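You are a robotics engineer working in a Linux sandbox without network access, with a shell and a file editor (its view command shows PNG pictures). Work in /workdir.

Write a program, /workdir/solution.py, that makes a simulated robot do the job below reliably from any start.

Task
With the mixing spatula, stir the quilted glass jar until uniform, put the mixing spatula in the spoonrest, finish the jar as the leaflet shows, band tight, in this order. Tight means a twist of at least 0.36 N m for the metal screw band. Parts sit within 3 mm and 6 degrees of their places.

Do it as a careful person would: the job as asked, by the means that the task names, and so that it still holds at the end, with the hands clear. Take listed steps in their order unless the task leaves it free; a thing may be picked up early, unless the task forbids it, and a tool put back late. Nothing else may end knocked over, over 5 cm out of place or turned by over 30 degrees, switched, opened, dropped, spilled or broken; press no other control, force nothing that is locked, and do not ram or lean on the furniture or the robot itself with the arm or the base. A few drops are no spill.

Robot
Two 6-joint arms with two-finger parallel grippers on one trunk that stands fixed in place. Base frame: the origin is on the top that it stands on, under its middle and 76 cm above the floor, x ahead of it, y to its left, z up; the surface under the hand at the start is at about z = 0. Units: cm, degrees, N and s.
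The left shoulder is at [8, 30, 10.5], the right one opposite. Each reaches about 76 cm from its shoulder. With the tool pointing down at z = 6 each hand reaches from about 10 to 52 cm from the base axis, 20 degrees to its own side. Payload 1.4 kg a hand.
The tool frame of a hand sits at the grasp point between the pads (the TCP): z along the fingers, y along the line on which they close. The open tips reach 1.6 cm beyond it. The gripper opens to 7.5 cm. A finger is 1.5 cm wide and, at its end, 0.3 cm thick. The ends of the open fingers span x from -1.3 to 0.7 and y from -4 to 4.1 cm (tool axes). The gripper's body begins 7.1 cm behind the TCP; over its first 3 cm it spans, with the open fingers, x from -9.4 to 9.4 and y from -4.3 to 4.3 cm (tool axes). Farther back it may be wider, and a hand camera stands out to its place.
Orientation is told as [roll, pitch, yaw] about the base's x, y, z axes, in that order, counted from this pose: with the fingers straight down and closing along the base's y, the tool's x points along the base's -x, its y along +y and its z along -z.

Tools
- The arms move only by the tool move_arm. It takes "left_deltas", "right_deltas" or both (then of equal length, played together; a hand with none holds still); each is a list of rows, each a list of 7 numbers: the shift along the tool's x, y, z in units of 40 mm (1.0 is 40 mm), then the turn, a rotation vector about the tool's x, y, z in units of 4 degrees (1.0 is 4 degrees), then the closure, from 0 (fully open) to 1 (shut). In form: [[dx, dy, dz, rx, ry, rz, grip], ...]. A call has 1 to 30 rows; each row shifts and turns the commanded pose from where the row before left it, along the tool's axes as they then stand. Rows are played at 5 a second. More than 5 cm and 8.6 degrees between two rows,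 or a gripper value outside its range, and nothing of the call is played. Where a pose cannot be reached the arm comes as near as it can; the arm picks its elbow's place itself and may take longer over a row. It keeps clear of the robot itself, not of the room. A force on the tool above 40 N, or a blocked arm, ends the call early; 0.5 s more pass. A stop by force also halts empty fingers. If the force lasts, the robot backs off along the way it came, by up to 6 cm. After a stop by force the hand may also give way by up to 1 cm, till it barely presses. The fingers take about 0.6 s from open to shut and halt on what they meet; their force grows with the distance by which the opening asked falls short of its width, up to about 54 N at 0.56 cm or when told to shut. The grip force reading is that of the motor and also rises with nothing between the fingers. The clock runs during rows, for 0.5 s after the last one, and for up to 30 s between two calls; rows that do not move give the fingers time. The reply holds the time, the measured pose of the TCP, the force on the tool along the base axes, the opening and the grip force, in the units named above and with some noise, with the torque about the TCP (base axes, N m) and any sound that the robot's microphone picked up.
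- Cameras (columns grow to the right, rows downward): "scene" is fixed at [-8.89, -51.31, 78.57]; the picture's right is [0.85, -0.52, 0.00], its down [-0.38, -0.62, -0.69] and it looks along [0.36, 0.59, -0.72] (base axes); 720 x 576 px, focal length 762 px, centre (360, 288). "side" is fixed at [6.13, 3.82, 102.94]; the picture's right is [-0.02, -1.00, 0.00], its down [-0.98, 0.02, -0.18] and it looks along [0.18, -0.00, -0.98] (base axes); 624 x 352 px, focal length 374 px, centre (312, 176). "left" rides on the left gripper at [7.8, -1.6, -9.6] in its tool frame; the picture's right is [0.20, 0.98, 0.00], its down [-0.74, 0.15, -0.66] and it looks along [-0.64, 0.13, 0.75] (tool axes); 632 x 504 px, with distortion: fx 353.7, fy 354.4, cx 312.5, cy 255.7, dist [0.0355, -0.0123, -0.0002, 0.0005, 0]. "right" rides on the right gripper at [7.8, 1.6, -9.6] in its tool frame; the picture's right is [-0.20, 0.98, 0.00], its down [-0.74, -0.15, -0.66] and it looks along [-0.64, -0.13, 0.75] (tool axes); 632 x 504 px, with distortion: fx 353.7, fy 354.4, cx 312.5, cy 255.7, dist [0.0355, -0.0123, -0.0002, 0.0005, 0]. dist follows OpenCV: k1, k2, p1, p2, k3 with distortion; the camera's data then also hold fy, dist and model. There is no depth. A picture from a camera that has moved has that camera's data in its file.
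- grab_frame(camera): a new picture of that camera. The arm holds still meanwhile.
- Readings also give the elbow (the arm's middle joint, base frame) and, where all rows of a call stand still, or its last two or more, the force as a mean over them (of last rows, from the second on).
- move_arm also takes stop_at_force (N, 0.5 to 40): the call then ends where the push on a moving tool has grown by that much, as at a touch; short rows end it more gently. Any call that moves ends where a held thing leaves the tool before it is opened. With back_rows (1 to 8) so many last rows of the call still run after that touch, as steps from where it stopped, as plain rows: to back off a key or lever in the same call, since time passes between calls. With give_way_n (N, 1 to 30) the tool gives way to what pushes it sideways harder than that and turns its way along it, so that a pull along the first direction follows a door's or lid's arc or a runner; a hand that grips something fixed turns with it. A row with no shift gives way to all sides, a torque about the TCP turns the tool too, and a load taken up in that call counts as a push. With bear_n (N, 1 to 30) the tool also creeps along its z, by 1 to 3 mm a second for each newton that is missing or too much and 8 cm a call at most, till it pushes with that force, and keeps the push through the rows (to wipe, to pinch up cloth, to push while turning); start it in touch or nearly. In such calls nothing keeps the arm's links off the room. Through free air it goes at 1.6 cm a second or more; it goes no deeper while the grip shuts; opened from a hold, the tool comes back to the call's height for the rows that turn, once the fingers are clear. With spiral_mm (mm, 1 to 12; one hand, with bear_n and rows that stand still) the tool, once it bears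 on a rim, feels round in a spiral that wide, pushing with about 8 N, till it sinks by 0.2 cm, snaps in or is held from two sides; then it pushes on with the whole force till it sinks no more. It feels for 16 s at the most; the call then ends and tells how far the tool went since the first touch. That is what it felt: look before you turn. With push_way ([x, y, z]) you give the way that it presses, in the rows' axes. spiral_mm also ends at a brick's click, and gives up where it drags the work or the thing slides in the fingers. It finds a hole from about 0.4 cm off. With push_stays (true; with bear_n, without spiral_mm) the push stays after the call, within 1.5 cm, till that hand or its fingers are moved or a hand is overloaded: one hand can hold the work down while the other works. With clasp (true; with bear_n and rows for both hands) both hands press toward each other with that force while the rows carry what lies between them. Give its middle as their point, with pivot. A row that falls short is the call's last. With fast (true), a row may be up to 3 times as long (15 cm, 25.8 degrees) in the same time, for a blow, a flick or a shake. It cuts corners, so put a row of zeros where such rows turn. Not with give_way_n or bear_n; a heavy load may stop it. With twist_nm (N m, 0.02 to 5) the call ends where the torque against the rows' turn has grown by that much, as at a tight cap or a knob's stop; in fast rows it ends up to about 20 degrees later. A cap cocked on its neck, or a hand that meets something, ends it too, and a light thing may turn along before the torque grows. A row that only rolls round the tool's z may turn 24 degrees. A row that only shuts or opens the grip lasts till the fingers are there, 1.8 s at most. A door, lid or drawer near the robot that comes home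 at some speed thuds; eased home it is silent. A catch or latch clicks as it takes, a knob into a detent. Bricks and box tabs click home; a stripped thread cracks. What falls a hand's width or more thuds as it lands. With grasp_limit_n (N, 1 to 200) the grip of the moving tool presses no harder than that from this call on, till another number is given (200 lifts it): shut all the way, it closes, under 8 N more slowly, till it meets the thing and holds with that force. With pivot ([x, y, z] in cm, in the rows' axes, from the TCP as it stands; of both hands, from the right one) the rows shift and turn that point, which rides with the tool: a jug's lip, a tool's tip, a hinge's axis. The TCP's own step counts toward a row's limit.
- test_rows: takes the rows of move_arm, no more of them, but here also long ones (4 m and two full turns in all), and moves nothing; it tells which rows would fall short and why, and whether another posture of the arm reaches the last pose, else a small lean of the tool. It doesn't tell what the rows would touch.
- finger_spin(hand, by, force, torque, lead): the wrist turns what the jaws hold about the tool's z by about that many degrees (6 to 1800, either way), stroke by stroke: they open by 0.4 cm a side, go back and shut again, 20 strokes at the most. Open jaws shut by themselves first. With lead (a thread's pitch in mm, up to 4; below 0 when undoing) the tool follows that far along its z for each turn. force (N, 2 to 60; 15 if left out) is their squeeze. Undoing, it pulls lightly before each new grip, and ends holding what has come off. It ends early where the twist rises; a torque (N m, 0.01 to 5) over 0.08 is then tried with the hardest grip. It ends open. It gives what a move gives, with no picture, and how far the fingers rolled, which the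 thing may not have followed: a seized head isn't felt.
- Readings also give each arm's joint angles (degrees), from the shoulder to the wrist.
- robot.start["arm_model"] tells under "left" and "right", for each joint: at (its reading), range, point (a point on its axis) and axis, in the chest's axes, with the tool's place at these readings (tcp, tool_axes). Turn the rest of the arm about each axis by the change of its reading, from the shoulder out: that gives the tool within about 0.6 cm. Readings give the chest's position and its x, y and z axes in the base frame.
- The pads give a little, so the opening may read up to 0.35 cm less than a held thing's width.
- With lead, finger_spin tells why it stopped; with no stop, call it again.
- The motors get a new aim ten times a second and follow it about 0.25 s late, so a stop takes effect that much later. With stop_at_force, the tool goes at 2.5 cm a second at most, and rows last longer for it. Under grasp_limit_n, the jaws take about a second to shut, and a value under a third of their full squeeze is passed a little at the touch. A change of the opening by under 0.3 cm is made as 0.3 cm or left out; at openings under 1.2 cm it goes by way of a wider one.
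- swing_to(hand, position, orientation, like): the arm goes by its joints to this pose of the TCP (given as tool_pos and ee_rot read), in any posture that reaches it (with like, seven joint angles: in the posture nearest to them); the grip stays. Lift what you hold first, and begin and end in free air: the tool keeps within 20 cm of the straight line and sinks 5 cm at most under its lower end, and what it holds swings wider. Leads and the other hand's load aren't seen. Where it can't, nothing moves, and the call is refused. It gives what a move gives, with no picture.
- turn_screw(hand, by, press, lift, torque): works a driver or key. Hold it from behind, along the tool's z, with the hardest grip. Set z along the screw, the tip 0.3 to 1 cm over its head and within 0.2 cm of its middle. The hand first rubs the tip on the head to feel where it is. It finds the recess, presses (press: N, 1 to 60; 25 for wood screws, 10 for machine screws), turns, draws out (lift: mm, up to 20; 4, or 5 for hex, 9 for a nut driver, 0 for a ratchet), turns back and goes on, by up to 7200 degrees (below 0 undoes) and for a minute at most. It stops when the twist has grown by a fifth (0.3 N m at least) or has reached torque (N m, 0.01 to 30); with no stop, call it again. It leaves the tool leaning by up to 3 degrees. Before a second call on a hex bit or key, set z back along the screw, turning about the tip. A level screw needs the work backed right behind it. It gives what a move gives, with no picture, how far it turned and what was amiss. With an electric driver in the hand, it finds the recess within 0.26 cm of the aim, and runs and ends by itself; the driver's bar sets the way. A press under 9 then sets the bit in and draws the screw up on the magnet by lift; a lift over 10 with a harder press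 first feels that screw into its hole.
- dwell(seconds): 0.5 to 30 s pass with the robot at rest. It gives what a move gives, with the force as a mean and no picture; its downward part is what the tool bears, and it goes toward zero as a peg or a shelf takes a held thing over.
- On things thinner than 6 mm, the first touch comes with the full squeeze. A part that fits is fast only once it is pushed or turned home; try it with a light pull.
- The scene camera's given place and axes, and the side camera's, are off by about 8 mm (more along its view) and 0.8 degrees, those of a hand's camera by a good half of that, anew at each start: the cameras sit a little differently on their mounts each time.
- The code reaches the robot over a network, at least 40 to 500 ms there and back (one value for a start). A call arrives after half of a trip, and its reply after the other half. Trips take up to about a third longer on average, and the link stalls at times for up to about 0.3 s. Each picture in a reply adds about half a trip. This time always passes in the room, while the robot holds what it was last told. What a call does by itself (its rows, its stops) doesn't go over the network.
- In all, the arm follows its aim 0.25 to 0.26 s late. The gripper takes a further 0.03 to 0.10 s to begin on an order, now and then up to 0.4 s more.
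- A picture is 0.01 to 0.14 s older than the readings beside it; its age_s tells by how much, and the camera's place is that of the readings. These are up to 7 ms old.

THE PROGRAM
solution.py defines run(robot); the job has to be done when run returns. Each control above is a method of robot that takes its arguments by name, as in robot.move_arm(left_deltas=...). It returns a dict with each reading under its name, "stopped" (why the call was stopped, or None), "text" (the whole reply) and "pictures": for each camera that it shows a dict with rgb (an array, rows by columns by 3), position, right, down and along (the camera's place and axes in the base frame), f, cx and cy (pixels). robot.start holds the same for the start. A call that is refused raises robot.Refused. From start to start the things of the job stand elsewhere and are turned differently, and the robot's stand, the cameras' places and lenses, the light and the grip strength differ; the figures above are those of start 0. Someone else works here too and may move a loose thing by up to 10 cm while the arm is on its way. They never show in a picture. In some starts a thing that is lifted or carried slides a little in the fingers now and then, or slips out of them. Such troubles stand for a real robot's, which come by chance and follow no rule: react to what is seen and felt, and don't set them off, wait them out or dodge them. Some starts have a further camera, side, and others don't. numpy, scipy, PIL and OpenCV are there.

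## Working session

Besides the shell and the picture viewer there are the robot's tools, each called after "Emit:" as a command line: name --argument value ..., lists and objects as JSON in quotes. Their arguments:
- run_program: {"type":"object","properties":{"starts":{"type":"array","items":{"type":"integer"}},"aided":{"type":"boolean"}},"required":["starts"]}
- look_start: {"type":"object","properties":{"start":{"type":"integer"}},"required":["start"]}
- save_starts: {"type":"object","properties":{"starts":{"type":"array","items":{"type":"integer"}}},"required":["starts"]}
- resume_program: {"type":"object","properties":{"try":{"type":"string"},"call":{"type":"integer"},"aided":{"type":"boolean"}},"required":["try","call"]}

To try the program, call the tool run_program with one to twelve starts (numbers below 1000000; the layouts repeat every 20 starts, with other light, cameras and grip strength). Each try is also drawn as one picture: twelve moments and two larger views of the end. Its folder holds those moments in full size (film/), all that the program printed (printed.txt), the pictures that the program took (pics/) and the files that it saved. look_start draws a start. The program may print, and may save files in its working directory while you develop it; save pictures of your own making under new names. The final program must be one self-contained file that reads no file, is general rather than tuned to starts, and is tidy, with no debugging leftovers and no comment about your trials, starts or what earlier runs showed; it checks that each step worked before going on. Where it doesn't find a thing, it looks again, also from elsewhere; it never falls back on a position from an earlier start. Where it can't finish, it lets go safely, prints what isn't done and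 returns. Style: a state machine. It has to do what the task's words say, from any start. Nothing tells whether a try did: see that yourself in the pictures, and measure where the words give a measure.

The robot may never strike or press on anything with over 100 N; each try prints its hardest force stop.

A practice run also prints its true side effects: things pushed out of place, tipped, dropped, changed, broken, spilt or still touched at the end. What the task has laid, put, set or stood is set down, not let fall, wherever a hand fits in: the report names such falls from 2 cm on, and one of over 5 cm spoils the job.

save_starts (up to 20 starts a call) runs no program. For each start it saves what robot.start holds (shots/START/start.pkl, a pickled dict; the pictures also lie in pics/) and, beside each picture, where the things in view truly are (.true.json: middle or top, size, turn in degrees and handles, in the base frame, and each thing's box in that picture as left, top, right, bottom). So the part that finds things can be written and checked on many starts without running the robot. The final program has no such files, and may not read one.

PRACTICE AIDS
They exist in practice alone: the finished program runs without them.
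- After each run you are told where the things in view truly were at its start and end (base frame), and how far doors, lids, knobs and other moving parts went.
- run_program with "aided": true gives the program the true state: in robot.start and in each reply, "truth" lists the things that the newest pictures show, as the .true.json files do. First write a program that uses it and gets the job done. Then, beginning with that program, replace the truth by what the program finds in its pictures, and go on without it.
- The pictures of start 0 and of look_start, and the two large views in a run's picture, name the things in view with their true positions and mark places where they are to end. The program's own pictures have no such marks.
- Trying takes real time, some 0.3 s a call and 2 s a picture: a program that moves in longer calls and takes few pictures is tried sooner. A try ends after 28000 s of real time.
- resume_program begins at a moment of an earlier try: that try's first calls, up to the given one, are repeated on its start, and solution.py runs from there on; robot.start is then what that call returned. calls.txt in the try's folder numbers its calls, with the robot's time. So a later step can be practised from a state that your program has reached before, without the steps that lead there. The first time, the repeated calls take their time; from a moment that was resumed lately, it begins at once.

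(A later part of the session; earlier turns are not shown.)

View /workdir/tmp/a.png

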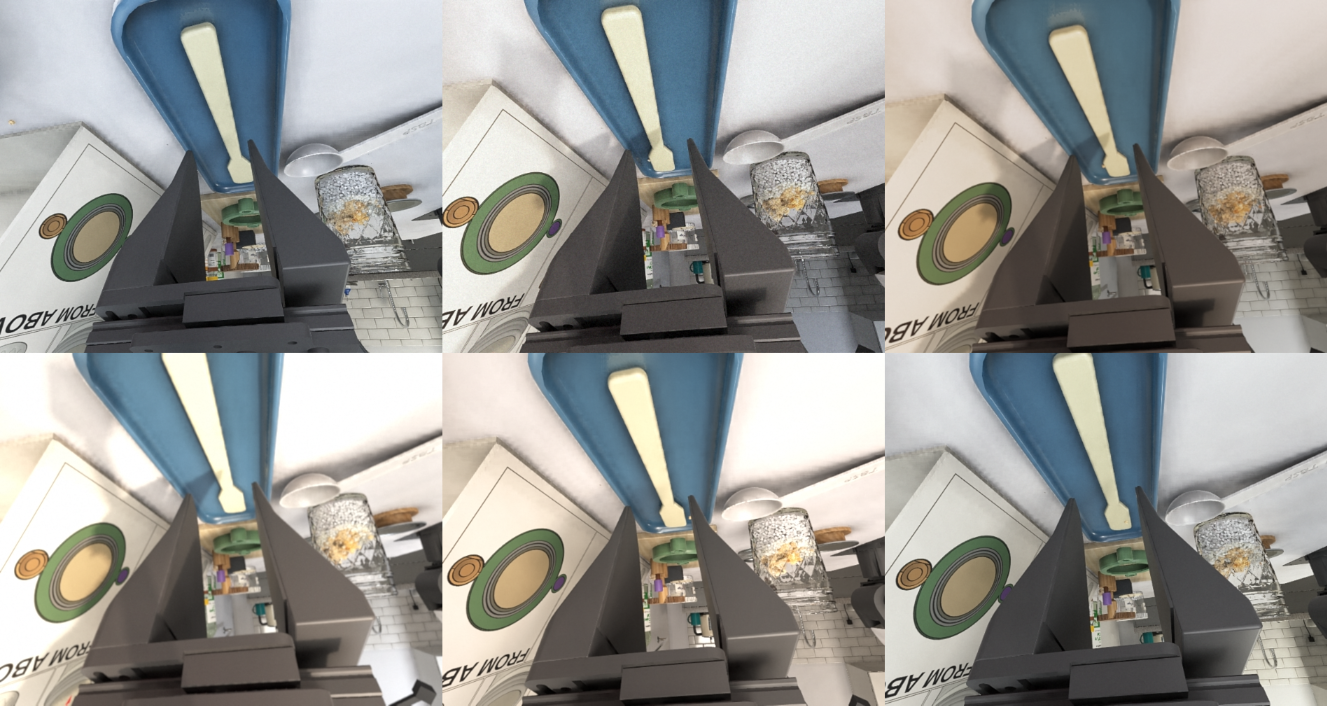

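Emit:
run_program --starts '[15,16,17,19,20,21,22,23,24,26]' --aided true

```text
start 15: the program ran to its end; ended at 1011 s after 530 calls; force stops 0; side effects: none; picture: runs/057_start15/film.png
truly, at the start (base frame, cm): mixing spatula middle [22.6, -16.6, 0.3], turned -19.0 degrees; quilted glass jar middle [31.1, 5.1, 5.1], turned -90.0 degrees; spoonrest inside top [42.0, -7.5, 0.4], turned -90.0 degrees; flat metal lid middle [25.3, 14.9, 2.1], turned -106.0 degrees; round scrub label middle [43.4, 30.4, 3.9], turned -90.0 degrees; jar collar middle [42.2, 12.1, 1.7], turned -90.0 degrees; small wooden scoop middle [46.6, 24.0, 4.5], turned -90.0 degrees; essential oil vial middle [46.6, 18.5, 3.6], turned -90.0 degrees; metal screw band middle [28.5, 24.9, 0.8], turned -60.0 degrees; jar finishing board middle [43.0, 19.5, 2.0], turned -90.0 degrees; lid middle [33.5, 41.5, 7.5], turned -80.0 degrees; vanilla cap middle [26.0, 34.5, 9.8], turned -78.0 degrees; medium measuring spoon middle [30.9, -25.0, 0.6], turned 7.0 degrees; small measuring spoon middle [29.1, -29.9, 0.5], turned -2.0 degrees; lavender oil bottle middle [33.5, 41.5, 4.0], turned -80.0 degrees; vanilla extract bottle middle [26.0, 34.5, 5.1], turned -78.0 degrees
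truly, at the end (base frame, cm): mixing spatula middle [41.3, -7.1, 0.7], turned 91.0 degrees; quilted glass jar middle [25.2, 9.1, 5.3], turned -128.0 degrees; spoonrest inside top [41.3, -7.4, 0.4], turned -91.0 degrees; flat metal lid middle [25.2, 8.5, 10.4], turned -150.0 degrees; round scrub label middle [41.1, 20.5, 0.9], turned -82.0 degrees; jar collar middle [42.2, 12.1, 1.7], turned -90.0 degrees; small wooden scoop middle [46.6, 24.0, 4.5], turned -90.0 degrees; essential oil vial middle [46.6, 18.5, 3.6], turned -90.0 degrees; metal screw band middle [25.2, 8.6, 9.9], turned -12.0 degrees; vanilla cap middle [26.0, 34.5, 9.8], turned -78.0 degrees; vanilla extract bottle middle [26.0, 34.5, 5.1], turned -78.0 degrees; lid middle [33.5, 41.5, 7.5], turned -80.0 degrees; small measuring spoon middle [29.1, -29.9, 0.5], turned -2.0 degrees; medium measuring spoon middle [30.9, -25.0, 0.6], turned 7.0 degrees; lavender oil bottle middle [33.5, 41.5, 4.0], turned -80.0 degrees; lid middle [30.0, 48.5, 7.5], turned -105.0 degrees
truly, parts that move: kitchen scale tare button slides from 0 (shut) to 2 (open) mm: -0 at the start, -0 to -0 on the way, -0 at the end
! tighten the band 183  the band is no longer where it was
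! stick the label on 297  the left arm stopped: stopped in row 11 (left hand): the held thing left the tool; the commanded pose is now the measured one
! stick the label on 308  the label is not in the hand
! take the label 320  the label is no longer where it was
! take the label 388  the label is nowhere to be seen
! take the label 456  the label is nowhere to be seen
! take the label 524  the label is nowhere to be seen
Not done: take the label; stick the label on; smooth the label; take the collar; fit the collar; seat the collar; take the scoop; stand the scoop in its ear; take the vial; stand the vial in its ear

start 16: the program ran to its end; ended at 455 s after 247 calls; force stops 0; side effects: scrub jar/cap is still touched; picture: runs/057_start16/film.png
truly, at the start (base frame, cm): mixing spatula middle [21.4, -16.1, 0.3], turned 4.0 degrees; quilted glass jar middle [31.1, 5.1, 5.1], turned -90.0 degrees; spoonrest inside top [42.0, -7.5, 0.4], turned -90.0 degrees; flat metal lid middle [23.2, 14.7, 2.1], turned -66.0 degrees; round scrub label middle [43.4, 30.4, 3.9], turned -90.0 degrees; jar collar middle [42.2, 12.1, 1.7], turned -90.0 degrees; small wooden scoop middle [46.6, 24.0, 4.5], turned -90.0 degrees; essential oil vial middle [46.6, 18.5, 3.6], turned -90.0 degrees; metal screw band middle [28.5, 24.9, 0.8], turned -60.0 degrees; jar finishing board middle [43.0, 19.5, 2.0], turned -90.0 degrees; lid middle [33.5, 41.5, 7.5], turned -80.0 degrees; vanilla cap middle [26.0, 34.5, 9.8], turned -78.0 degrees; medium measuring spoon middle [30.9, -25.0, 0.6], turned 7.0 degrees; small measuring spoon middle [29.1, -29.9, 0.5], turned -2.0 degrees; lavender oil bottle middle [33.5, 41.5, 4.0], turned -80.0 degrees; vanilla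 extract bottle middle [26.0, 34.5, 5.1], turned -78.0 degrees
truly, at the end (base frame, cm): mixing spatula middle [42.1, -7.2, 0.7], turned 91.0 degrees; quilted glass jar middle [31.1, 5.1, 5.1], turned -90.0 degrees; spoonrest inside top [42.0, -7.5, 0.4], turned -90.0 degrees; flat metal lid middle [31.4, 5.7, 10.2], turned -67.0 degrees; round scrub label middle [43.4, 30.4, 3.9], turned -90.0 degrees; jar collar middle [42.2, 12.1, 1.7], turned -90.0 degrees; small wooden scoop middle [46.6, 24.0, 4.5], turned -90.0 degrees; essential oil vial middle [46.6, 18.5, 3.6], turned -90.0 degrees; metal screw band middle [29.1, 29.8, 19.4], turned -29.0 degrees; vanilla cap middle [26.0, 34.5, 9.8], turned -78.0 degrees; vanilla extract bottle middle [26.0, 34.5, 5.1], turned -78.0 degrees; lid middle [33.5, 41.5, 7.5], turned -80.0 degrees; small measuring spoon middle [29.1, -29.9, 0.5], turned -2.0 degrees; medium measuring spoon middle [30.9, -25.0, 0.6], turned 7.0 degrees; lavender oil bottle middle [33.5, 41.5, 4.0], turned -80.0 degrees; lid middle [30.0, 48.5, 7.5], turned -105.0 degrees
truly, parts that move: kitchen scale tare button slides from 0 (shut) to 2 (open) mm: -0 at the start, -0 to -0 on the way, -0 at the end
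! centre the lid 159  the lid has slid aside
! start the band 208  the band did not go over the lid
! centre the lid 223  the band is no longer where it was
! centre the lid 233  the fingers did not get down beside the lid
! centre the lid 240  the lid is no longer where it was
Not done: centre the lid; take the band; start the band; tighten the band; take the label; stick the label on; smooth the label; take the collar; fit the collar; seat the collar; take the scoop; stand the scoop in its ear; take the vial; stand the vial in its ear

start 17: the program ran to its end; ended at 532 s after 281 calls; force stops 0; side effects: none; picture: runs/057_start17/film.png
truly, at the start (base frame, cm): mixing spatula middle [18.4, -19.3, 0.3], turned 0.0 degrees; quilted glass jar middle [31.1, 5.1, 5.1], turned -90.0 degrees; spoonrest inside top [42.0, -7.5, 0.4], turned -90.0 degrees; flat metal lid middle [22.0, 14.5, 2.1], turned -95.0 degrees; round scrub label middle [43.4, 30.4, 3.9], turned -90.0 degrees; jar collar middle [42.2, 12.1, 1.7], turned -90.0 degrees; small wooden scoop middle [46.6, 24.0, 4.5], turned -90.0 degrees; essential oil vial middle [46.6, 18.5, 3.6], turned -90.0 degrees; metal screw band middle [28.5, 24.9, 0.8], turned -60.0 degrees; jar finishing board middle [43.0, 19.5, 2.0], turned -90.0 degrees; lid middle [33.5, 41.5, 7.5], turned -80.0 degrees; vanilla cap middle [26.0, 34.5, 9.8], turned -78.0 degrees; medium measuring spoon middle [30.9, -25.0, 0.6], turned 7.0 degrees; small measuring spoon middle [29.1, -29.9, 0.5], turned -2.0 degrees; lavender oil bottle middle [33.5, 41.5, 4.0], turned -80.0 degrees; vanilla extract bottle middle [26.0, 34.5, 5.1], turned -78.0 degrees
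truly, at the end (base frame, cm): mixing spatula middle [42.2, -7.1, 0.7], turned 92.0 degrees; quilted glass jar middle [30.9, 34.1, 5.1], turned -145.0 degrees; spoonrest inside top [41.9, -7.5, 0.4], turned -90.0 degrees; flat metal lid middle [31.0, 34.1, 10.2], turned -159.0 degrees; round scrub label middle [43.4, 30.4, 3.9], turned -90.0 degrees; jar collar middle [42.2, 12.1, 1.7], turned -90.0 degrees; small wooden scoop middle [46.6, 24.0, 4.5], turned -90.0 degrees; essential oil vial middle [46.6, 18.5, 3.6], turned -90.0 degrees; metal screw band middle [30.9, 34.1, 10.3], turned -76.0 degrees; vanilla cap middle [26.0, 34.5, 9.8], turned -78.0 degrees; vanilla extract bottle middle [26.0, 34.5, 5.1], turned -78.0 degrees; lid middle [33.5, 41.5, 7.5], turned -80.0 degrees; small measuring spoon middle [29.1, -29.9, 0.5], turned -2.0 degrees; medium measuring spoon middle [30.9, -25.0, 0.6], turned 7.0 degrees; lavender oil bottle middle [33.5, 41.5, 4.0], turned -80.0 degrees; lid middle [30.0, 48.5, 7.5], turned -105.0 degrees
truly, parts that move: kitchen scale tare button slides from 0 (shut) to 2 (open) mm: -0 at the start, -0 to -0 on the way, -0 at the end
! centre the lid 175  the lid has slid aside
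! tighten the band 230  the band is no longer where it was
! tighten the band 256  the left arm stopped: out of reach
! tighten the band 265  the left arm stopped: out of reach
! tighten the band 274  the right hand cannot reach [35.6 28.9 12.2]
Not done: tighten the band; take the label; stick the label on; smooth the label; take the collar; fit the collar; seat the collar; take the scoop; stand the scoop in its ear; take the vial; stand the vial in its ear

start 19: the program ran to its end; ended at 1015 s after 493 calls; force stops 0; side effects: none; picture: runs/057_start19/film.png
truly, at the start (base frame, cm): mixing spatula middle [23.8, -18.1, 0.3], turned 2.0 degrees; quilted glass jar middle [31.1, 5.1, 5.1], turned -90.0 degrees; spoonrest inside top [42.0, -7.5, 0.4], turned -90.0 degrees; flat metal lid middle [21.3, 15.6, 2.1], turned -88.0 degrees; round scrub label middle [43.4, 30.4, 3.9], turned -90.0 degrees; jar collar middle [42.2, 12.1, 1.7], turned -90.0 degrees; small wooden scoop middle [46.6, 24.0, 4.5], turned -90.0 degrees; essential oil vial middle [46.6, 18.5, 3.6], turned -90.0 degrees; metal screw band middle [28.5, 24.9, 0.8], turned -60.0 degrees; jar finishing board middle [43.0, 19.5, 2.0], turned -90.0 degrees; lid middle [33.5, 41.5, 7.5], turned -80.0 degrees; vanilla cap middle [26.0, 34.5, 9.8], turned -78.0 degrees; medium measuring spoon middle [30.9, -25.0, 0.6], turned 7.0 degrees; small measuring spoon middle [29.1, -29.9, 0.5], turned -2.0 degrees; lavender oil bottle middle [33.5, 41.5, 4.0], turned -80.0 degrees; vanilla extract bottle middle [26.0, 34.5, 5.1], turned -78.0 degrees
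truly, at the end (base frame, cm): mixing spatula middle [42.3, -6.4, 0.7], turned 90.0 degrees; quilted glass jar middle [25.7, 8.8, 5.1], turned -145.0 degrees; spoonrest inside top [41.9, -7.5, 0.4], turned -90.0 degrees; flat metal lid middle [25.7, 8.8, 10.2], turned -134.0 degrees; round scrub label middle [25.7, 8.8, 10.4], turned -82.0 degrees; jar collar middle [25.7, 8.9, 10.0], turned -92.0 degrees; small wooden scoop middle [25.5, 4.0, 10.2], turned -91.0 degrees; essential oil vial middle [25.9, 13.8, 9.8], turned -94.0 degrees; metal screw band middle [25.7, 8.8, 9.7], turned -22.0 degrees; vanilla cap middle [26.0, 34.5, 9.8], turned -78.0 degrees; vanilla extract bottle middle [26.0, 34.5, 5.1], turned -78.0 degrees; lid middle [33.5, 41.5, 7.5], turned -80.0 degrees; small measuring spoon middle [29.1, -29.9, 0.5], turned -2.0 degrees; medium measuring spoon middle [30.9, -25.0, 0.6], turned 7.0 degrees; lavender oil bottle middle [33.5, 41.5, 4.0], turned -80.0 degrees; lid middle [30.0, 48.5, 7.5], turned -105.0 degrees
truly, parts that move: kitchen scale tare button slides from 0 (shut) to 2 (open) mm: -0 at the start, -0 to -0 on the way, -0 at the end
! centre the lid 152  the lid has slid aside
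! centre the lid 174  the fingers did not get down beside the lid
! tighten the band 237  the band is no longer where it was
The jar is finished.

start 20: the program ran to its end; ended at 501 s after 281 calls; force stops 0; side effects: none; picture: runs/057_start20/film.png
truly, at the start (base frame, cm): mixing spatula middle [16.3, -14.1, 0.3], turned -16.0 degrees; quilted glass jar middle [31.1, 5.1, 5.1], turned -90.0 degrees; spoonrest inside top [42.0, -7.5, 0.4], turned -90.0 degrees; flat metal lid middle [21.0, 13.7, 2.1], turned -93.0 degrees; round scrub label middle [43.4, 30.4, 3.9], turned -90.0 degrees; jar collar middle [42.2, 12.1, 1.7], turned -90.0 degrees; small wooden scoop middle [46.6, 24.0, 4.5], turned -90.0 degrees; essential oil vial middle [46.6, 18.5, 3.6], turned -90.0 degrees; metal screw band middle [28.5, 24.9, 0.8], turned -60.0 degrees; jar finishing board middle [43.0, 19.5, 2.0], turned -90.0 degrees; lid middle [33.5, 41.5, 7.5], turned -80.0 degrees; vanilla cap middle [26.0, 34.5, 9.8], turned -78.0 degrees; medium measuring spoon middle [30.9, -25.0, 0.6], turned 7.0 degrees; small measuring spoon middle [29.1, -29.9, 0.5], turned -2.0 degrees; lavender oil bottle middle [33.5, 41.5, 4.0], turned -80.0 degrees; vanilla extract bottle middle [26.0, 34.5, 5.1], turned -78.0 degrees
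truly, at the end (base frame, cm): mixing spatula middle [41.9, -7.4, 0.7], turned 90.0 degrees; quilted glass jar middle [29.6, 22.3, 5.1], turned -144.0 degrees; spoonrest inside top [41.9, -7.5, 0.4], turned -90.0 degrees; flat metal lid middle [29.7, 22.2, 10.2], turned -48.0 degrees; round scrub label middle [43.4, 30.4, 3.9], turned -90.0 degrees; jar collar middle [42.2, 12.1, 1.7], turned -90.0 degrees; small wooden scoop middle [46.6, 24.0, 4.5], turned -90.0 degrees; essential oil vial middle [46.6, 18.5, 3.6], turned -90.0 degrees; metal screw band middle [29.6, 22.3, 10.3], turned -124.0 degrees; vanilla cap middle [26.0, 34.5, 9.8], turned -78.0 degrees; vanilla extract bottle middle [26.0, 34.5, 5.1], turned -78.0 degrees; lid middle [33.5, 41.5, 7.5], turned -80.0 degrees; small measuring spoon middle [29.1, -29.9, 0.5], turned -2.0 degrees; medium measuring spoon middle [30.9, -25.0, 0.6], turned 7.0 degrees; lavender oil bottle middle [33.5, 41.5, 4.0], turned -80.0 degrees; lid middle [30.0, 48.5, 7.5], turned -105.0 degrees
truly, parts that move: kitchen scale tare button slides from 0 (shut) to 2 (open) mm: -0 at the start, -0 to -0 on the way, -0 at the end
! tighten the band 212  the band is no longer where it was
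! tighten the band 239  the band is no longer where it was
! tighten the band 265  the left arm stopped: out of reach
! tighten the band 274  the left arm stopped: out of reach
Not done: tighten the band; take the label; stick the label on; smooth the label; take the collar; fit the collar; seat the collar; take the scoop; stand the scoop in its ear; take the vial; stand the vial in its ear

start 21: the program ran to its end; ended at 422 s after 211 calls; force stops 0; side effects: none; picture: runs/057_start21/film.png
truly, at the start (base frame, cm): mixing spatula middle [25.9, -13.3, 0.3], turned -12.0 degrees; quilted glass jar middle [31.1, 5.1, 5.1], turned -90.0 degrees; spoonrest inside top [42.0, -7.5, 0.4], turned -90.0 degrees; flat metal lid middle [21.4, 16.1, 2.1], turned -90.0 degrees; round scrub label middle [43.2, 30.9, 3.9], turned -91.0 degrees; jar collar middle [41.8, 12.6, 1.7], turned -91.0 degrees; small wooden scoop middle [46.4, 24.5, 4.5], turned -91.0 degrees; essential oil vial middle [46.3, 19.0, 3.6], turned -91.0 degrees; metal screw band middle [28.5, 24.9, 0.8], turned -60.0 degrees; jar finishing board middle [42.7, 20.0, 2.0], turned -91.0 degrees; lid middle [33.5, 41.5, 7.5], turned -80.0 degrees; vanilla cap middle [26.0, 34.5, 9.8], turned -78.0 degrees; medium measuring spoon middle [30.9, -25.0, 0.6], turned 7.0 degrees; small measuring spoon middle [29.1, -29.9, 0.5], turned -2.0 degrees; lavender oil bottle middle [33.5, 41.5, 4.0], turned -80.0 degrees; vanilla extract bottle middle [26.0, 34.5, 5.1], turned -78.0 degrees
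truly, at the end (base frame, cm): mixing spatula middle [41.9, -7.4, 0.7], turned 89.0 degrees; quilted glass jar middle [31.1, 5.1, 5.1], turned -90.0 degrees; spoonrest inside top [42.0, -7.5, 0.4], turned -90.0 degrees; flat metal lid middle [30.3, 5.0, 10.2], turned -98.0 degrees; round scrub label middle [43.2, 30.9, 3.9], turned -91.0 degrees; jar collar middle [41.8, 12.6, 1.7], turned -91.0 degrees; small wooden scoop middle [46.4, 24.5, 4.5], turned -91.0 degrees; essential oil vial middle [46.3, 19.0, 3.6], turned -91.0 degrees; metal screw band middle [28.5, 24.9, 0.8], turned -60.0 degrees; vanilla cap middle [26.0, 34.5, 9.8], turned -78.0 degrees; vanilla extract bottle middle [26.0, 34.5, 5.1], turned -78.0 degrees; lid middle [33.5, 41.5, 7.5], turned -80.0 degrees; small measuring spoon middle [29.1, -29.9, 0.5], turned -2.0 degrees; medium measuring spoon middle [30.9, -25.0, 0.6], turned 7.0 degrees; lavender oil bottle middle [33.5, 41.5, 4.0], turned -80.0 degrees; lid middle [30.0, 48.5, 7.5], turned -105.0 degrees
truly, parts that move: kitchen scale tare button slides from 0 (shut) to 2 (open) mm: -0 at the start, -0 to -0 on the way, -0 at the end
! centre the lid 144  the fingers did not get down beside the lid
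! centre the lid 163  the fingers did not get down beside the lid
! centre the lid 182  the fingers did not get down beside the lid
! centre the lid 204  the fingers did not get down beside the lid
Not done: centre the lid; take the band; start the band; tighten the band; take the label; stick the label on; smooth the label; take the collar; fit the collar; seat the collar; take the scoop; stand the scoop in its ear; take the vial; stand the vial in its ear

start 22: the program ran to its end; ended at 500 s after 252 calls; force stops 0; side effects: none; picture: runs/057_start22/film.png
truly, at the start (base frame, cm): mixing spatula middle [17.6, -14.3, 0.3], turned -10.0 degrees; quilted glass jar middle [31.1, 5.1, 5.1], turned -90.0 degrees; spoonrest inside top [42.0, -7.5, 0.4], turned -90.0 degrees; flat metal lid middle [20.5, 13.7, 2.1], turned -82.0 degrees; round scrub label middle [43.4, 30.4, 3.9], turned -90.0 degrees; jar collar middle [42.2, 12.1, 1.7], turned -90.0 degrees; small wooden scoop middle [46.6, 24.0, 4.5], turned -90.0 degrees; essential oil vial middle [46.6, 18.5, 3.6], turned -90.0 degrees; metal screw band middle [28.5, 24.9, 0.8], turned -60.0 degrees; jar finishing board middle [43.0, 19.5, 2.0], turned -90.0 degrees; lid middle [33.5, 41.5, 7.5], turned -80.0 degrees; vanilla cap middle [26.0, 34.5, 9.8], turned -78.0 degrees; medium measuring spoon middle [30.9, -25.0, 0.6], turned 7.0 degrees; small measuring spoon middle [29.1, -29.9, 0.5], turned -2.0 degrees; lavender oil bottle middle [33.5, 41.5, 4.0], turned -80.0 degrees; vanilla extract bottle middle [26.0, 34.5, 5.1], turned -78.0 degrees
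truly, at the end (base frame, cm): mixing spatula middle [42.1, -7.3, 0.7], turned 91.0 degrees; quilted glass jar middle [31.1, 31.6, 5.1], turned -169.0 degrees; spoonrest inside top [42.0, -7.5, 0.4], turned -90.0 degrees; flat metal lid middle [31.1, 31.5, 10.2], turned -65.0 degrees; round scrub label middle [43.4, 30.4, 3.9], turned -90.0 degrees; jar collar middle [42.2, 12.1, 1.7], turned -90.0 degrees; small wooden scoop middle [46.6, 24.0, 4.5], turned -90.0 degrees; essential oil vial middle [46.6, 18.5, 3.6], turned -90.0 degrees; metal screw band middle [31.1, 31.6, 10.3], turned -44.0 degrees; vanilla cap middle [26.0, 34.6, 9.8], turned -78.0 degrees; vanilla extract bottle middle [26.0, 34.6, 5.1], turned -78.0 degrees; lid middle [33.5, 41.5, 7.5], turned -80.0 degrees; small measuring spoon middle [29.1, -29.9, 0.5], turned -2.0 degrees; medium measuring spoon middle [30.9, -25.0, 0.6], turned 7.0 degrees; lavender oil bottle middle [33.5, 41.5, 4.0], turned -80.0 degrees; lid middle [30.0, 48.5, 7.5], turned -105.0 degrees
truly, parts that move: kitchen scale tare button slides from 0 (shut) to 2 (open) mm: -0 at the start, -0 to -0 on the way, -0 at the end
! tighten the band 186  the band is no longer where it was
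! tighten the band 210  the band is no longer where it was
! tighten the band 236  the left arm stopped: out of reach
! tighten the band 245  the left arm stopped: out of reach
Not done: tighten the band; take the label; stick the label on; smooth the label; take the collar; fit the collar; seat the collar; take the scoop; stand the scoop in its ear; take the vial; stand the vial in its ear

start 23: the program ran to its end; ended at 867 s after 455 calls; force stops 0; side effects: none; picture: runs/057_start23/film.png
truly, at the start (base frame, cm): mixing spatula middle [28.2, -18.2, 0.3], turned 1.0 degrees; quilted glass jar middle [31.1, 5.1, 5.1], turned -90.0 degrees; spoonrest inside top [42.0, -7.5, 0.4], turned -90.0 degrees; flat metal lid middle [22.7, 14.5, 2.1], turned -71.0 degrees; round scrub label middle [43.4, 30.4, 3.9], turned -90.0 degrees; jar collar middle [42.2, 12.1, 1.7], turned -90.0 degrees; small wooden scoop middle [46.6, 24.0, 4.5], turned -90.0 degrees; essential oil vial middle [46.6, 18.5, 3.6], turned -90.0 degrees; metal screw band middle [28.5, 24.9, 0.8], turned -60.0 degrees; jar finishing board middle [43.0, 19.5, 2.0], turned -90.0 degrees; lid middle [33.5, 41.5, 7.5], turned -80.0 degrees; vanilla cap middle [26.0, 34.5, 9.8], turned -78.0 degrees; medium measuring spoon middle [30.9, -25.0, 0.6], turned 7.0 degrees; small measuring spoon middle [29.1, -29.9, 0.5], turned -2.0 degrees; lavender oil bottle middle [33.5, 41.5, 4.0], turned -80.0 degrees; vanilla extract bottle middle [26.0, 34.5, 5.1], turned -78.0 degrees
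truly, at the end (base frame, cm): mixing spatula middle [42.4, -7.2, 0.7], turned 90.0 degrees; quilted glass jar middle [25.8, 8.5, 5.1], turned -139.0 degrees; spoonrest inside top [41.9, -7.5, 0.4], turned -90.0 degrees; flat metal lid middle [25.9, 8.5, 10.2], turned -125.0 degrees; round scrub label middle [25.7, 8.5, 10.4], turned -87.0 degrees; jar collar middle [25.8, 8.4, 10.0], turned -87.0 degrees; small wooden scoop middle [26.1, 3.6, 10.2], turned -87.0 degrees; essential oil vial middle [25.6, 13.2, 9.8], turned -90.0 degrees; metal screw band middle [25.8, 8.5, 9.7], turned -25.0 degrees; vanilla cap middle [26.0, 34.5, 9.8], turned -78.0 degrees; vanilla extract bottle middle [26.0, 34.5, 5.1], turned -78.0 degrees; lid middle [33.5, 41.5, 7.5], turned -80.0 degrees; small measuring spoon middle [29.1, -29.9, 0.5], turned -2.0 degrees; medium measuring spoon middle [30.9, -25.0, 0.6], turned 7.0 degrees; lavender oil bottle middle [33.5, 41.5, 4.0], turned -80.0 degrees; lid middle [30.0, 48.5, 7.5], turned -105.0 degrees
truly, parts that move: kitchen scale tare button slides from 0 (shut) to 2 (open) mm: -0 at the start, -0 to -0 on the way, -0 at the end
! tighten the band 188  the band is no longer where it was
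! tighten the band 278  the left arm stopped: out of reach
The jar is finished.

start 24: the program ran to its end; ended at 402 s after 232 calls; force stops 0; side effects: scrub jar/cap is still touched; picture: runs/057_start24/film.png
truly, at the start (base frame, cm): mixing spatula middle [27.0, -16.6, 0.3], turned -18.0 degrees; quilted glass jar middle [31.1, 5.1, 5.1], turned -90.0 degrees; spoonrest inside top [42.0, -7.5, 0.4], turned -90.0 degrees; flat metal lid middle [21.3, 15.0, 2.1], turned -87.0 degrees; round scrub label middle [43.4, 30.4, 3.9], turned -90.0 degrees; jar collar middle [42.2, 12.1, 1.7], turned -90.0 degrees; small wooden scoop middle [46.6, 24.0, 4.5], turned -90.0 degrees; essential oil vial middle [46.6, 18.5, 3.6], turned -90.0 degrees; metal screw band middle [28.5, 24.9, 0.8], turned -60.0 degrees; jar finishing board middle [43.0, 19.5, 2.0], turned -90.0 degrees; lid middle [33.5, 41.5, 7.5], turned -80.0 degrees; vanilla cap middle [26.0, 34.5, 9.8], turned -78.0 degrees; medium measuring spoon middle [30.9, -25.0, 0.6], turned 7.0 degrees; small measuring spoon middle [29.1, -29.9, 0.5], turned -2.0 degrees; lavender oil bottle middle [33.5, 41.5, 4.0], turned -80.0 degrees; vanilla extract bottle middle [26.0, 34.5, 5.1], turned -78.0 degrees
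truly, at the end (base frame, cm): mixing spatula middle [41.8, -7.6, 0.7], turned 90.0 degrees; quilted glass jar middle [31.1, 5.1, 5.1], turned -89.0 degrees; spoonrest inside top [41.9, -7.5, 0.4], turned -90.0 degrees; flat metal lid middle [30.9, 6.1, 10.2], turned -86.0 degrees; round scrub label middle [43.4, 30.4, 3.9], turned -90.0 degrees; jar collar middle [42.2, 12.1, 1.7], turned -90.0 degrees; small wooden scoop middle [46.6, 24.0, 4.5], turned -90.0 degrees; essential oil vial middle [46.6, 18.5, 3.6], turned -90.0 degrees; metal screw band middle [28.8, 29.9, 19.2], turned 71.0 degrees; vanilla cap middle [26.0, 34.5, 9.8], turned -78.0 degrees; vanilla extract bottle middle [26.0, 34.5, 5.1], turned -78.0 degrees; lid middle [33.5, 41.5, 7.5], turned -80.0 degrees; small measuring spoon middle [29.1, -29.9, 0.5], turned -2.0 degrees; medium measuring spoon middle [30.9, -25.0, 0.6], turned 7.0 degrees; lavender oil bottle middle [33.5, 41.5, 4.0], turned -80.0 degrees; lid middle [30.0, 48.5, 7.5], turned -105.0 degrees
truly, parts that move: kitchen scale tare button slides from 0 (shut) to 2 (open) mm: -0 at the start, -0 to -0 on the way, -0 at the end
! start the band 171  the band did not go over the lid
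! centre the lid 195  the fingers did not get down beside the lid
! centre the lid 204  the fingers did not get down beside the lid
! centre the lid 213  the fingers did not get down beside the lid
! centre the lid 225  the fingers did not get down beside the lid
Not done: centre the lid; take the band; start the band; tighten the band; take the label; stick the label on; smooth the label; take the collar; fit the collar; seat the collar; take the scoop; stand the scoop in its ear; take the vial; stand the vial in its ear

start 26: the program ran to its end; ended at 837 s after 481 calls; force stops 0; side effects: none; picture: runs/057_start26/film.png
truly, at the start (base frame, cm): mixing spatula middle [26.5, -16.3, 0.3], turned -25.0 degrees; quilted glass jar middle [31.1, 5.1, 5.1], turned -90.0 degrees; spoonrest inside top [42.0, -7.5, 0.4], turned -90.0 degrees; flat metal lid middle [23.9, 15.5, 2.1], turned -83.0 degrees; round scrub label middle [43.4, 30.4, 3.9], turned -90.0 degrees; jar collar middle [42.2, 12.1, 1.7], turned -90.0 degrees; small wooden scoop middle [46.6, 24.0, 4.5], turned -90.0 degrees; essential oil vial middle [46.6, 18.5, 3.6], turned -90.0 degrees; metal screw band middle [28.5, 24.9, 0.8], turned -60.0 degrees; jar finishing board middle [43.0, 19.5, 2.0], turned -90.0 degrees; lid middle [33.5, 41.5, 7.5], turned -80.0 degrees; vanilla cap middle [26.0, 34.5, 9.8], turned -78.0 degrees; medium measuring spoon middle [30.9, -25.0, 0.6], turned 7.0 degrees; small measuring spoon middle [29.1, -29.9, 0.5], turned -2.0 degrees; lavender oil bottle middle [33.5, 41.5, 4.0], turned -80.0 degrees; vanilla extract bottle middle [26.0, 34.5, 5.1], turned -78.0 degrees
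truly, at the end (base frame, cm): mixing spatula middle [41.9, -7.0, 0.7], turned 90.0 degrees; quilted glass jar middle [26.7, 7.6, 5.1], turned -137.0 degrees; spoonrest inside top [41.9, -7.5, 0.4], turned -90.0 degrees; flat metal lid middle [26.8, 7.6, 10.2], turned -23.0 degrees; round scrub label middle [26.7, 7.6, 10.4], turned -93.0 degrees; jar collar middle [26.8, 7.6, 10.0], turned -90.0 degrees; small wooden scoop middle [26.7, 2.7, 10.2], turned -90.0 degrees; essential oil vial middle [26.8, 12.5, 9.8], turned -89.0 degrees; metal screw band middle [26.7, 7.6, 9.7], turned -52.0 degrees; vanilla cap middle [26.0, 34.5, 9.8], turned -78.0 degrees; vanilla extract bottle middle [26.0, 34.5, 5.1], turned -78.0 degrees; lid middle [33.5, 41.5, 7.5], turned -80.0 degrees; small measuring spoon middle [29.1, -29.9, 0.5], turned -2.0 degrees; medium measuring spoon middle [30.9, -25.0, 0.6], turned 7.0 degrees; lavender oil bottle middle [33.5, 41.5, 4.0], turned -80.0 degrees; lid middle [30.0, 48.5, 7.5], turned -105.0 degrees
truly, parts that move: kitchen scale tare button slides from 0 (shut) to 2 (open) mm: -0 at the start, -0 to -0 on the way, -0 at the end
! take the spatula 74  the spatula slipped out of the hand
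! tighten the band 227  the band is no longer where it was
The jar is finished.
```

```bash
cd /workdir && wc -l src/*.py && cat src/g_take.py src/i_close.py
```

```text
  105 src/a_geom.py
  416 src/b_arm.py
  107 src/c_calib.py
  275 src/d_vision.py
  174 src/e_things.py
  162 src/f_bench.py
  103 src/g_take.py
  140 src/h_stir.py
  131 src/i_close.py
  175 src/j_dress.py
   72 src/k_machine.py
 1860 total
# ---------------------------------------------------------------- taking and letting go

def over(arm, tool, height):
    """The pose that high over another, or as high as the arm can hold it."""
    while height > 2 and arm.margin(shifted(tool, height * Z)) < 2:
        height -= 1
    return shifted(tool, height * Z)


def pick_up(bench, thing, grasps):
    """Grip a thing after two closer looks at it, and lift it."""
    arm = bench.arm_for(thing)
    bench.place(thing)
    grasp = bench.best_grasp(arm, thing, grasps)
    entry = pose(thing.entry * X) @ grasp
    beside = SLEEVE if thing in (Scoop, Vial) else ()
    arm.preset(thing.room)
    arm.travel(arm.posture(over(arm, bench.places[thing] @ entry, 7)))
    place = bench.measure(thing, [arm.look()], 0.45, beside)
    arm.move(shifted(place @ entry, 2 * Z), speed=6, still=1)
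    place = bench.measure(thing, [arm.look()], 0.2, beside)
    short = arm.land(place @ entry, 1.7)
    require(short < 0.8, f"the fingers did not get down beside the {thing.name}")
    if thing.entry:
        arm.move(place @ grasp, speed=3, still=1)
    arm.shut(thing.squeeze)
    require(abs(arm.opening - thing.width) < 0.3, f"the fingers missed the {thing.name}")
    hold = inverse(arm.pose) @ place
    off_centre = (hold @ grasp)[1, 3]
    arm.held, arm.hold, bench.origins[thing] = thing, shifted(hold, -off_centre * Y), place
    arm.askew = False
    del bench.places[thing]
    arm.move(over(arm, arm.target, 4), speed=4)


def take(bench, thing):
    """Have a thing in the hand; one that has turned in the fingers is set down and taken anew."""
    arm = bench.arm_for(thing)
    if arm.held and arm.askew:
        put_back(bench, arm)
    if not arm.held:
        pick_up(bench, thing, [thing.grasp])


def let_go(arm, width, lift):
    """Ease the push and the squeeze, so that nothing springs; then open and rise."""
    arm.press(0, arm.push_point)
    if arm.closure == 1 and arm.opening > 0.3:
        arm.shut(1)
        arm.open(arm.opening + 0.1)
    arm.open(width)
    arm.shift(lift * Z, speed=4, still=1)


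def set_down(bench, arm, place):
    """Lower what a hand holds onto a place, let go, and see that it lies there."""
    thing, tool = arm.held, place @ inverse(arm.hold)
    arm.land(shifted(tool, -0.3 * Z), 2)
    bench.places[thing] = place
    let_go(arm, thing.room, 3)
    return bench.measure(thing, [arm.look()])


def put_back(bench, arm):
    """Set what a hand holds down where it was taken."""
    place = bench.origins[arm.held]
    arm.travel(arm.posture(over(arm, place @ inverse(arm.hold), 5)))
    set_down(bench, arm, place)


def back_away(arm):
    """Get a hand out of whatever it was doing; what it carries, it keeps."""
    arm.anchor()
    if arm.held:
        way = Z
    else:
        way = -arm.pose[:3, 2]
        if arm.closure == 1 and arm.opening > 0.3:
            arm.open(arm.opening + 1.2)
    length = 4
    while length and arm.chain.margin(arm.joints_for(shifted(arm.target, length * way), arm.goal)) < 0:
        length -= 1
    arm.shift(length * way, speed=4)


def hook(arm, top, radius, tilt, twist=0.0):
    """Put a held ring over a rim: come down tilted, catch the rim with its low side, level it.

    top is the rim's pose, with the low side at its -x; twist is the ring's turn against it.
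    """
    def tool(angle, slack, depth):
        ring = top @ pose((-radius - slack, 0, -depth), turn(-angle * Y)) @ level(radius * X, twist)
        return ring @ inverse(arm.hold)

    slack, depth = tilt / 22, tilt / 25
    arm.move(tool(tilt, slack, -1.5), speed=6)
    arm.move(tool(tilt, slack, depth), speed=3)
    arm.move(tool(tilt, -0.4, depth), tool(tilt / 2, -0.4, depth), tool(0, -0.3, depth),
             tool(0, 0, depth + 0.1), speed=1.2, still=1)
    arm.dip(0.8, arm.hold[:3, 3])
    return top[2, 3] - (arm.pose @ arm.hold)[2, 3]


# ---------------------------------------------------------------- lid and band

TIGHT = 0.55                         # the 0.36 asked for, and what the readings may be off by
STROKE = 63                          # the hands meet if the left one turns much farther
WIND_UP = 3                          # how far the jar creeps round in the other hand


def come_to_jar(bench, yaw, aside, spread):
    """Carry the left hand's load beside the jar, and measure both from there."""
    arm, jar = bench.left, bench.place(Jar)
    arm.travel(arm.posture(level(jar[:3, 3] + 13 * Z + aside, yaw) @ arm.held.grasp))
    views = [arm.look()]
    bench.measure_held(arm, views, spread)
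    return bench.measure_jar(views)


def lay_lid(bench, thing):
    """Lay the lid on the jar's rim."""
    arm = bench.left
    bench.park(bench.right)
    yaw = arm.bearing_of(bench.place(Jar)) + 45
    jar = come_to_jar(bench, yaw, 7 * direction(yaw + 65), (0.3, 0.1, 0.2, 2, 4, 0))
    place = level(jar[:3, 3] + Lid.seat * Z, yaw)
    arm.move(shifted(place, 2.5 * Z) @ inverse(arm.hold), speed=6)
    arm.land(shifted(place, 0.5 * Z) @ inverse(arm.hold), 1.2, arm.hold[:3, 3])
    bench.places[Lid] = place
    let_go(arm, FULL_OPENING, 2)
    lid = bench.measure(Lid, [arm.look()])
    require(apart(lid, place) < 1.2, "the lid is not on the jar")
    bench.crown, bench.axis, bench.table = Lid, jar, lid[2, 3] - Lid.seat
    bench.places[Jar] = bench.foot(lid)


def centre_lid(bench, thing):
    """Close the fingers lightly on lid and neck together, from two sides."""
    arm = bench.left
    if arm.held:
        put_back(bench, arm)
    for angle in (45, -45):
        jar = bench.place(Jar)
        rotation = hand_turn(arm.bearing_of(jar) + angle)
        arm.preset()
        arm.travel(arm.posture(tips_at(jar[:3, 3] + 12.4 * Z, rotation)))
        lid = bench.measure_jar([arm.look()])
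        if apart(lid, bench.axis) < 1.6 and angle > 0:
            lid[:2, 3] = (lid[:2, 3] + bench.axis[:2, 3]) / 2
        short = arm.land(tips_at(lid[:3, 3] - 1.25 * Z, rotation), 2)
        require(short < 0.6, "the fingers did not get down beside the lid")
        arm.shut(6)
        flush, clamp = abs(arm.opening - Lid.width) < 0.2, arm.pose
        let_go(arm, FULL_OPENING, 3)
        require(flush, "the lid does not lie flush with the neck")
    bench.axis = bench.places[Jar]
    lid = inverse(clamp) @ bench.measure_jar([arm.look()])
    require(abs(lid[1, 3]) < 0.2 + 0.05 * bench.tries, "the lid has slid aside")


def start_band(bench, thing):
    """Put the band over the lid and start it on its thread; the push keeps the jar still."""
    arm = bench.left
    bench.park(bench.right)
    yaw, side = arm.bearing_of(bench.place(Jar)) + 85, (0, 180, -85)[bench.tries % 3]
    come_to_jar(bench, yaw, 7 * direction(yaw + 55), (0.3, 0.1, 0.2, 2, 3, 0))
    rim = level(bench.places[Jar][:3, 3] + Lid.seat * Z, yaw + side)
    require(hook(arm, rim, 3.45, 19, -side) > 0.52, "the band did not go over the lid")
    arm.press(12, arm.hold[:3, 3])
    start = (arm.pose @ arm.hold)[:3, 3]
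    arm.move(level(start - Band.pitch / 9 * Z, yaw - 40) @ inverse(arm.hold), speed=4, still=1)
    bench.crown, bench.proud = Band, 0.55
    let_go(arm, FULL_OPENING, 3)


def hold_jar(bench, yaw):
    """Take the jar's body in the right hand, which points along yaw."""
    def tool(back, up=0.0):
        place = bench.places[Jar][:3, 3] + (5.4 + up) * Z - (1.3 + back) * direction(yaw)
        return pose(place, hand_turn(yaw - 180, -48))

    arm = bench.right
    arm.preset()
    arm.travel(bench.overhand(tool(6, 7)))
    bench.measure_jar([arm.look()])
    arm.move(tool(4), speed=8)
    arm.move(tool(0), speed=4)
    arm.shut()
    require(abs(arm.opening - Jar.width) < 0.35, "the right hand missed the jar")


def twist_band(bench, band, yaw):
    """One stroke on the band, in shorter steps as it gets tight; gives its middle as felt."""
    def felt():
        across = left.pose[:3, 1] * (1, 1, 0)
        return band + across * (across @ (apply(left.pose, 0.8 * Z) - band))

    left, right = bench.arms
    left.move(side_grip(band, yaw, 3))
    left.move(side_grip(band, yaw), speed=3)
    left.shut()
    require(abs(left.opening - Band.width) < 0.2, "the left hand missed the band")
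    band, angle = felt(), 0
    while angle < STROKE and bench.twist < TIGHT:
        angle = min(STROKE, angle + (13 if bench.twist < 0.2 else 4))
        left.move(side_grip(band, yaw - angle), speed=4, still=2)
        bench.twist = max(bench.twist, (left.torque[2] - right.torque[2]) / 2)
    bench.proud = max(0, bench.proud - Band.pitch * angle / 360)
    band = felt()
    left.open()
    left.move(side_grip(band, yaw - angle), side_grip(band, yaw - angle, 3), speed=4)
    return band


def tighten_band(bench, thing):
    """Hold the jar with one hand and turn the band with the other till it is tight."""
    left, right = bench.arms
    jar, yaw = bench.place(Jar), side_yaw(bench)
    left.preset()
    left.travel(left.posture(tips_at(jar[:3, 3] + 13 * Z, hand_turn(left.bearing_of(jar) + 45))))
    bench.measure_jar([left.look()])
    band = bench.places[Jar][:3, 3] + (Band.seat + 1.1) * Z
    left.travel(left.posture(side_grip(band + 6 * Z, yaw, 6)))
    hold_jar(bench, yaw + 146)
    for _ in range(14):
        if bench.twist < TIGHT:
            band = twist_band(bench, band, yaw)
    left.shift(4 * Z - 3 * left.pose[:3, 2], speed=8)
    right.move(level(band, WIND_UP) @ pose(-band) @ right.target, speed=2, still=1)
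    right.open()
    right.shift(-6 * direction(yaw + 146), speed=4)
    require(bench.twist >= TIGHT, "the band does not get tight")
    require(bench.proud < 0.25, "the band binds before it is down")
```

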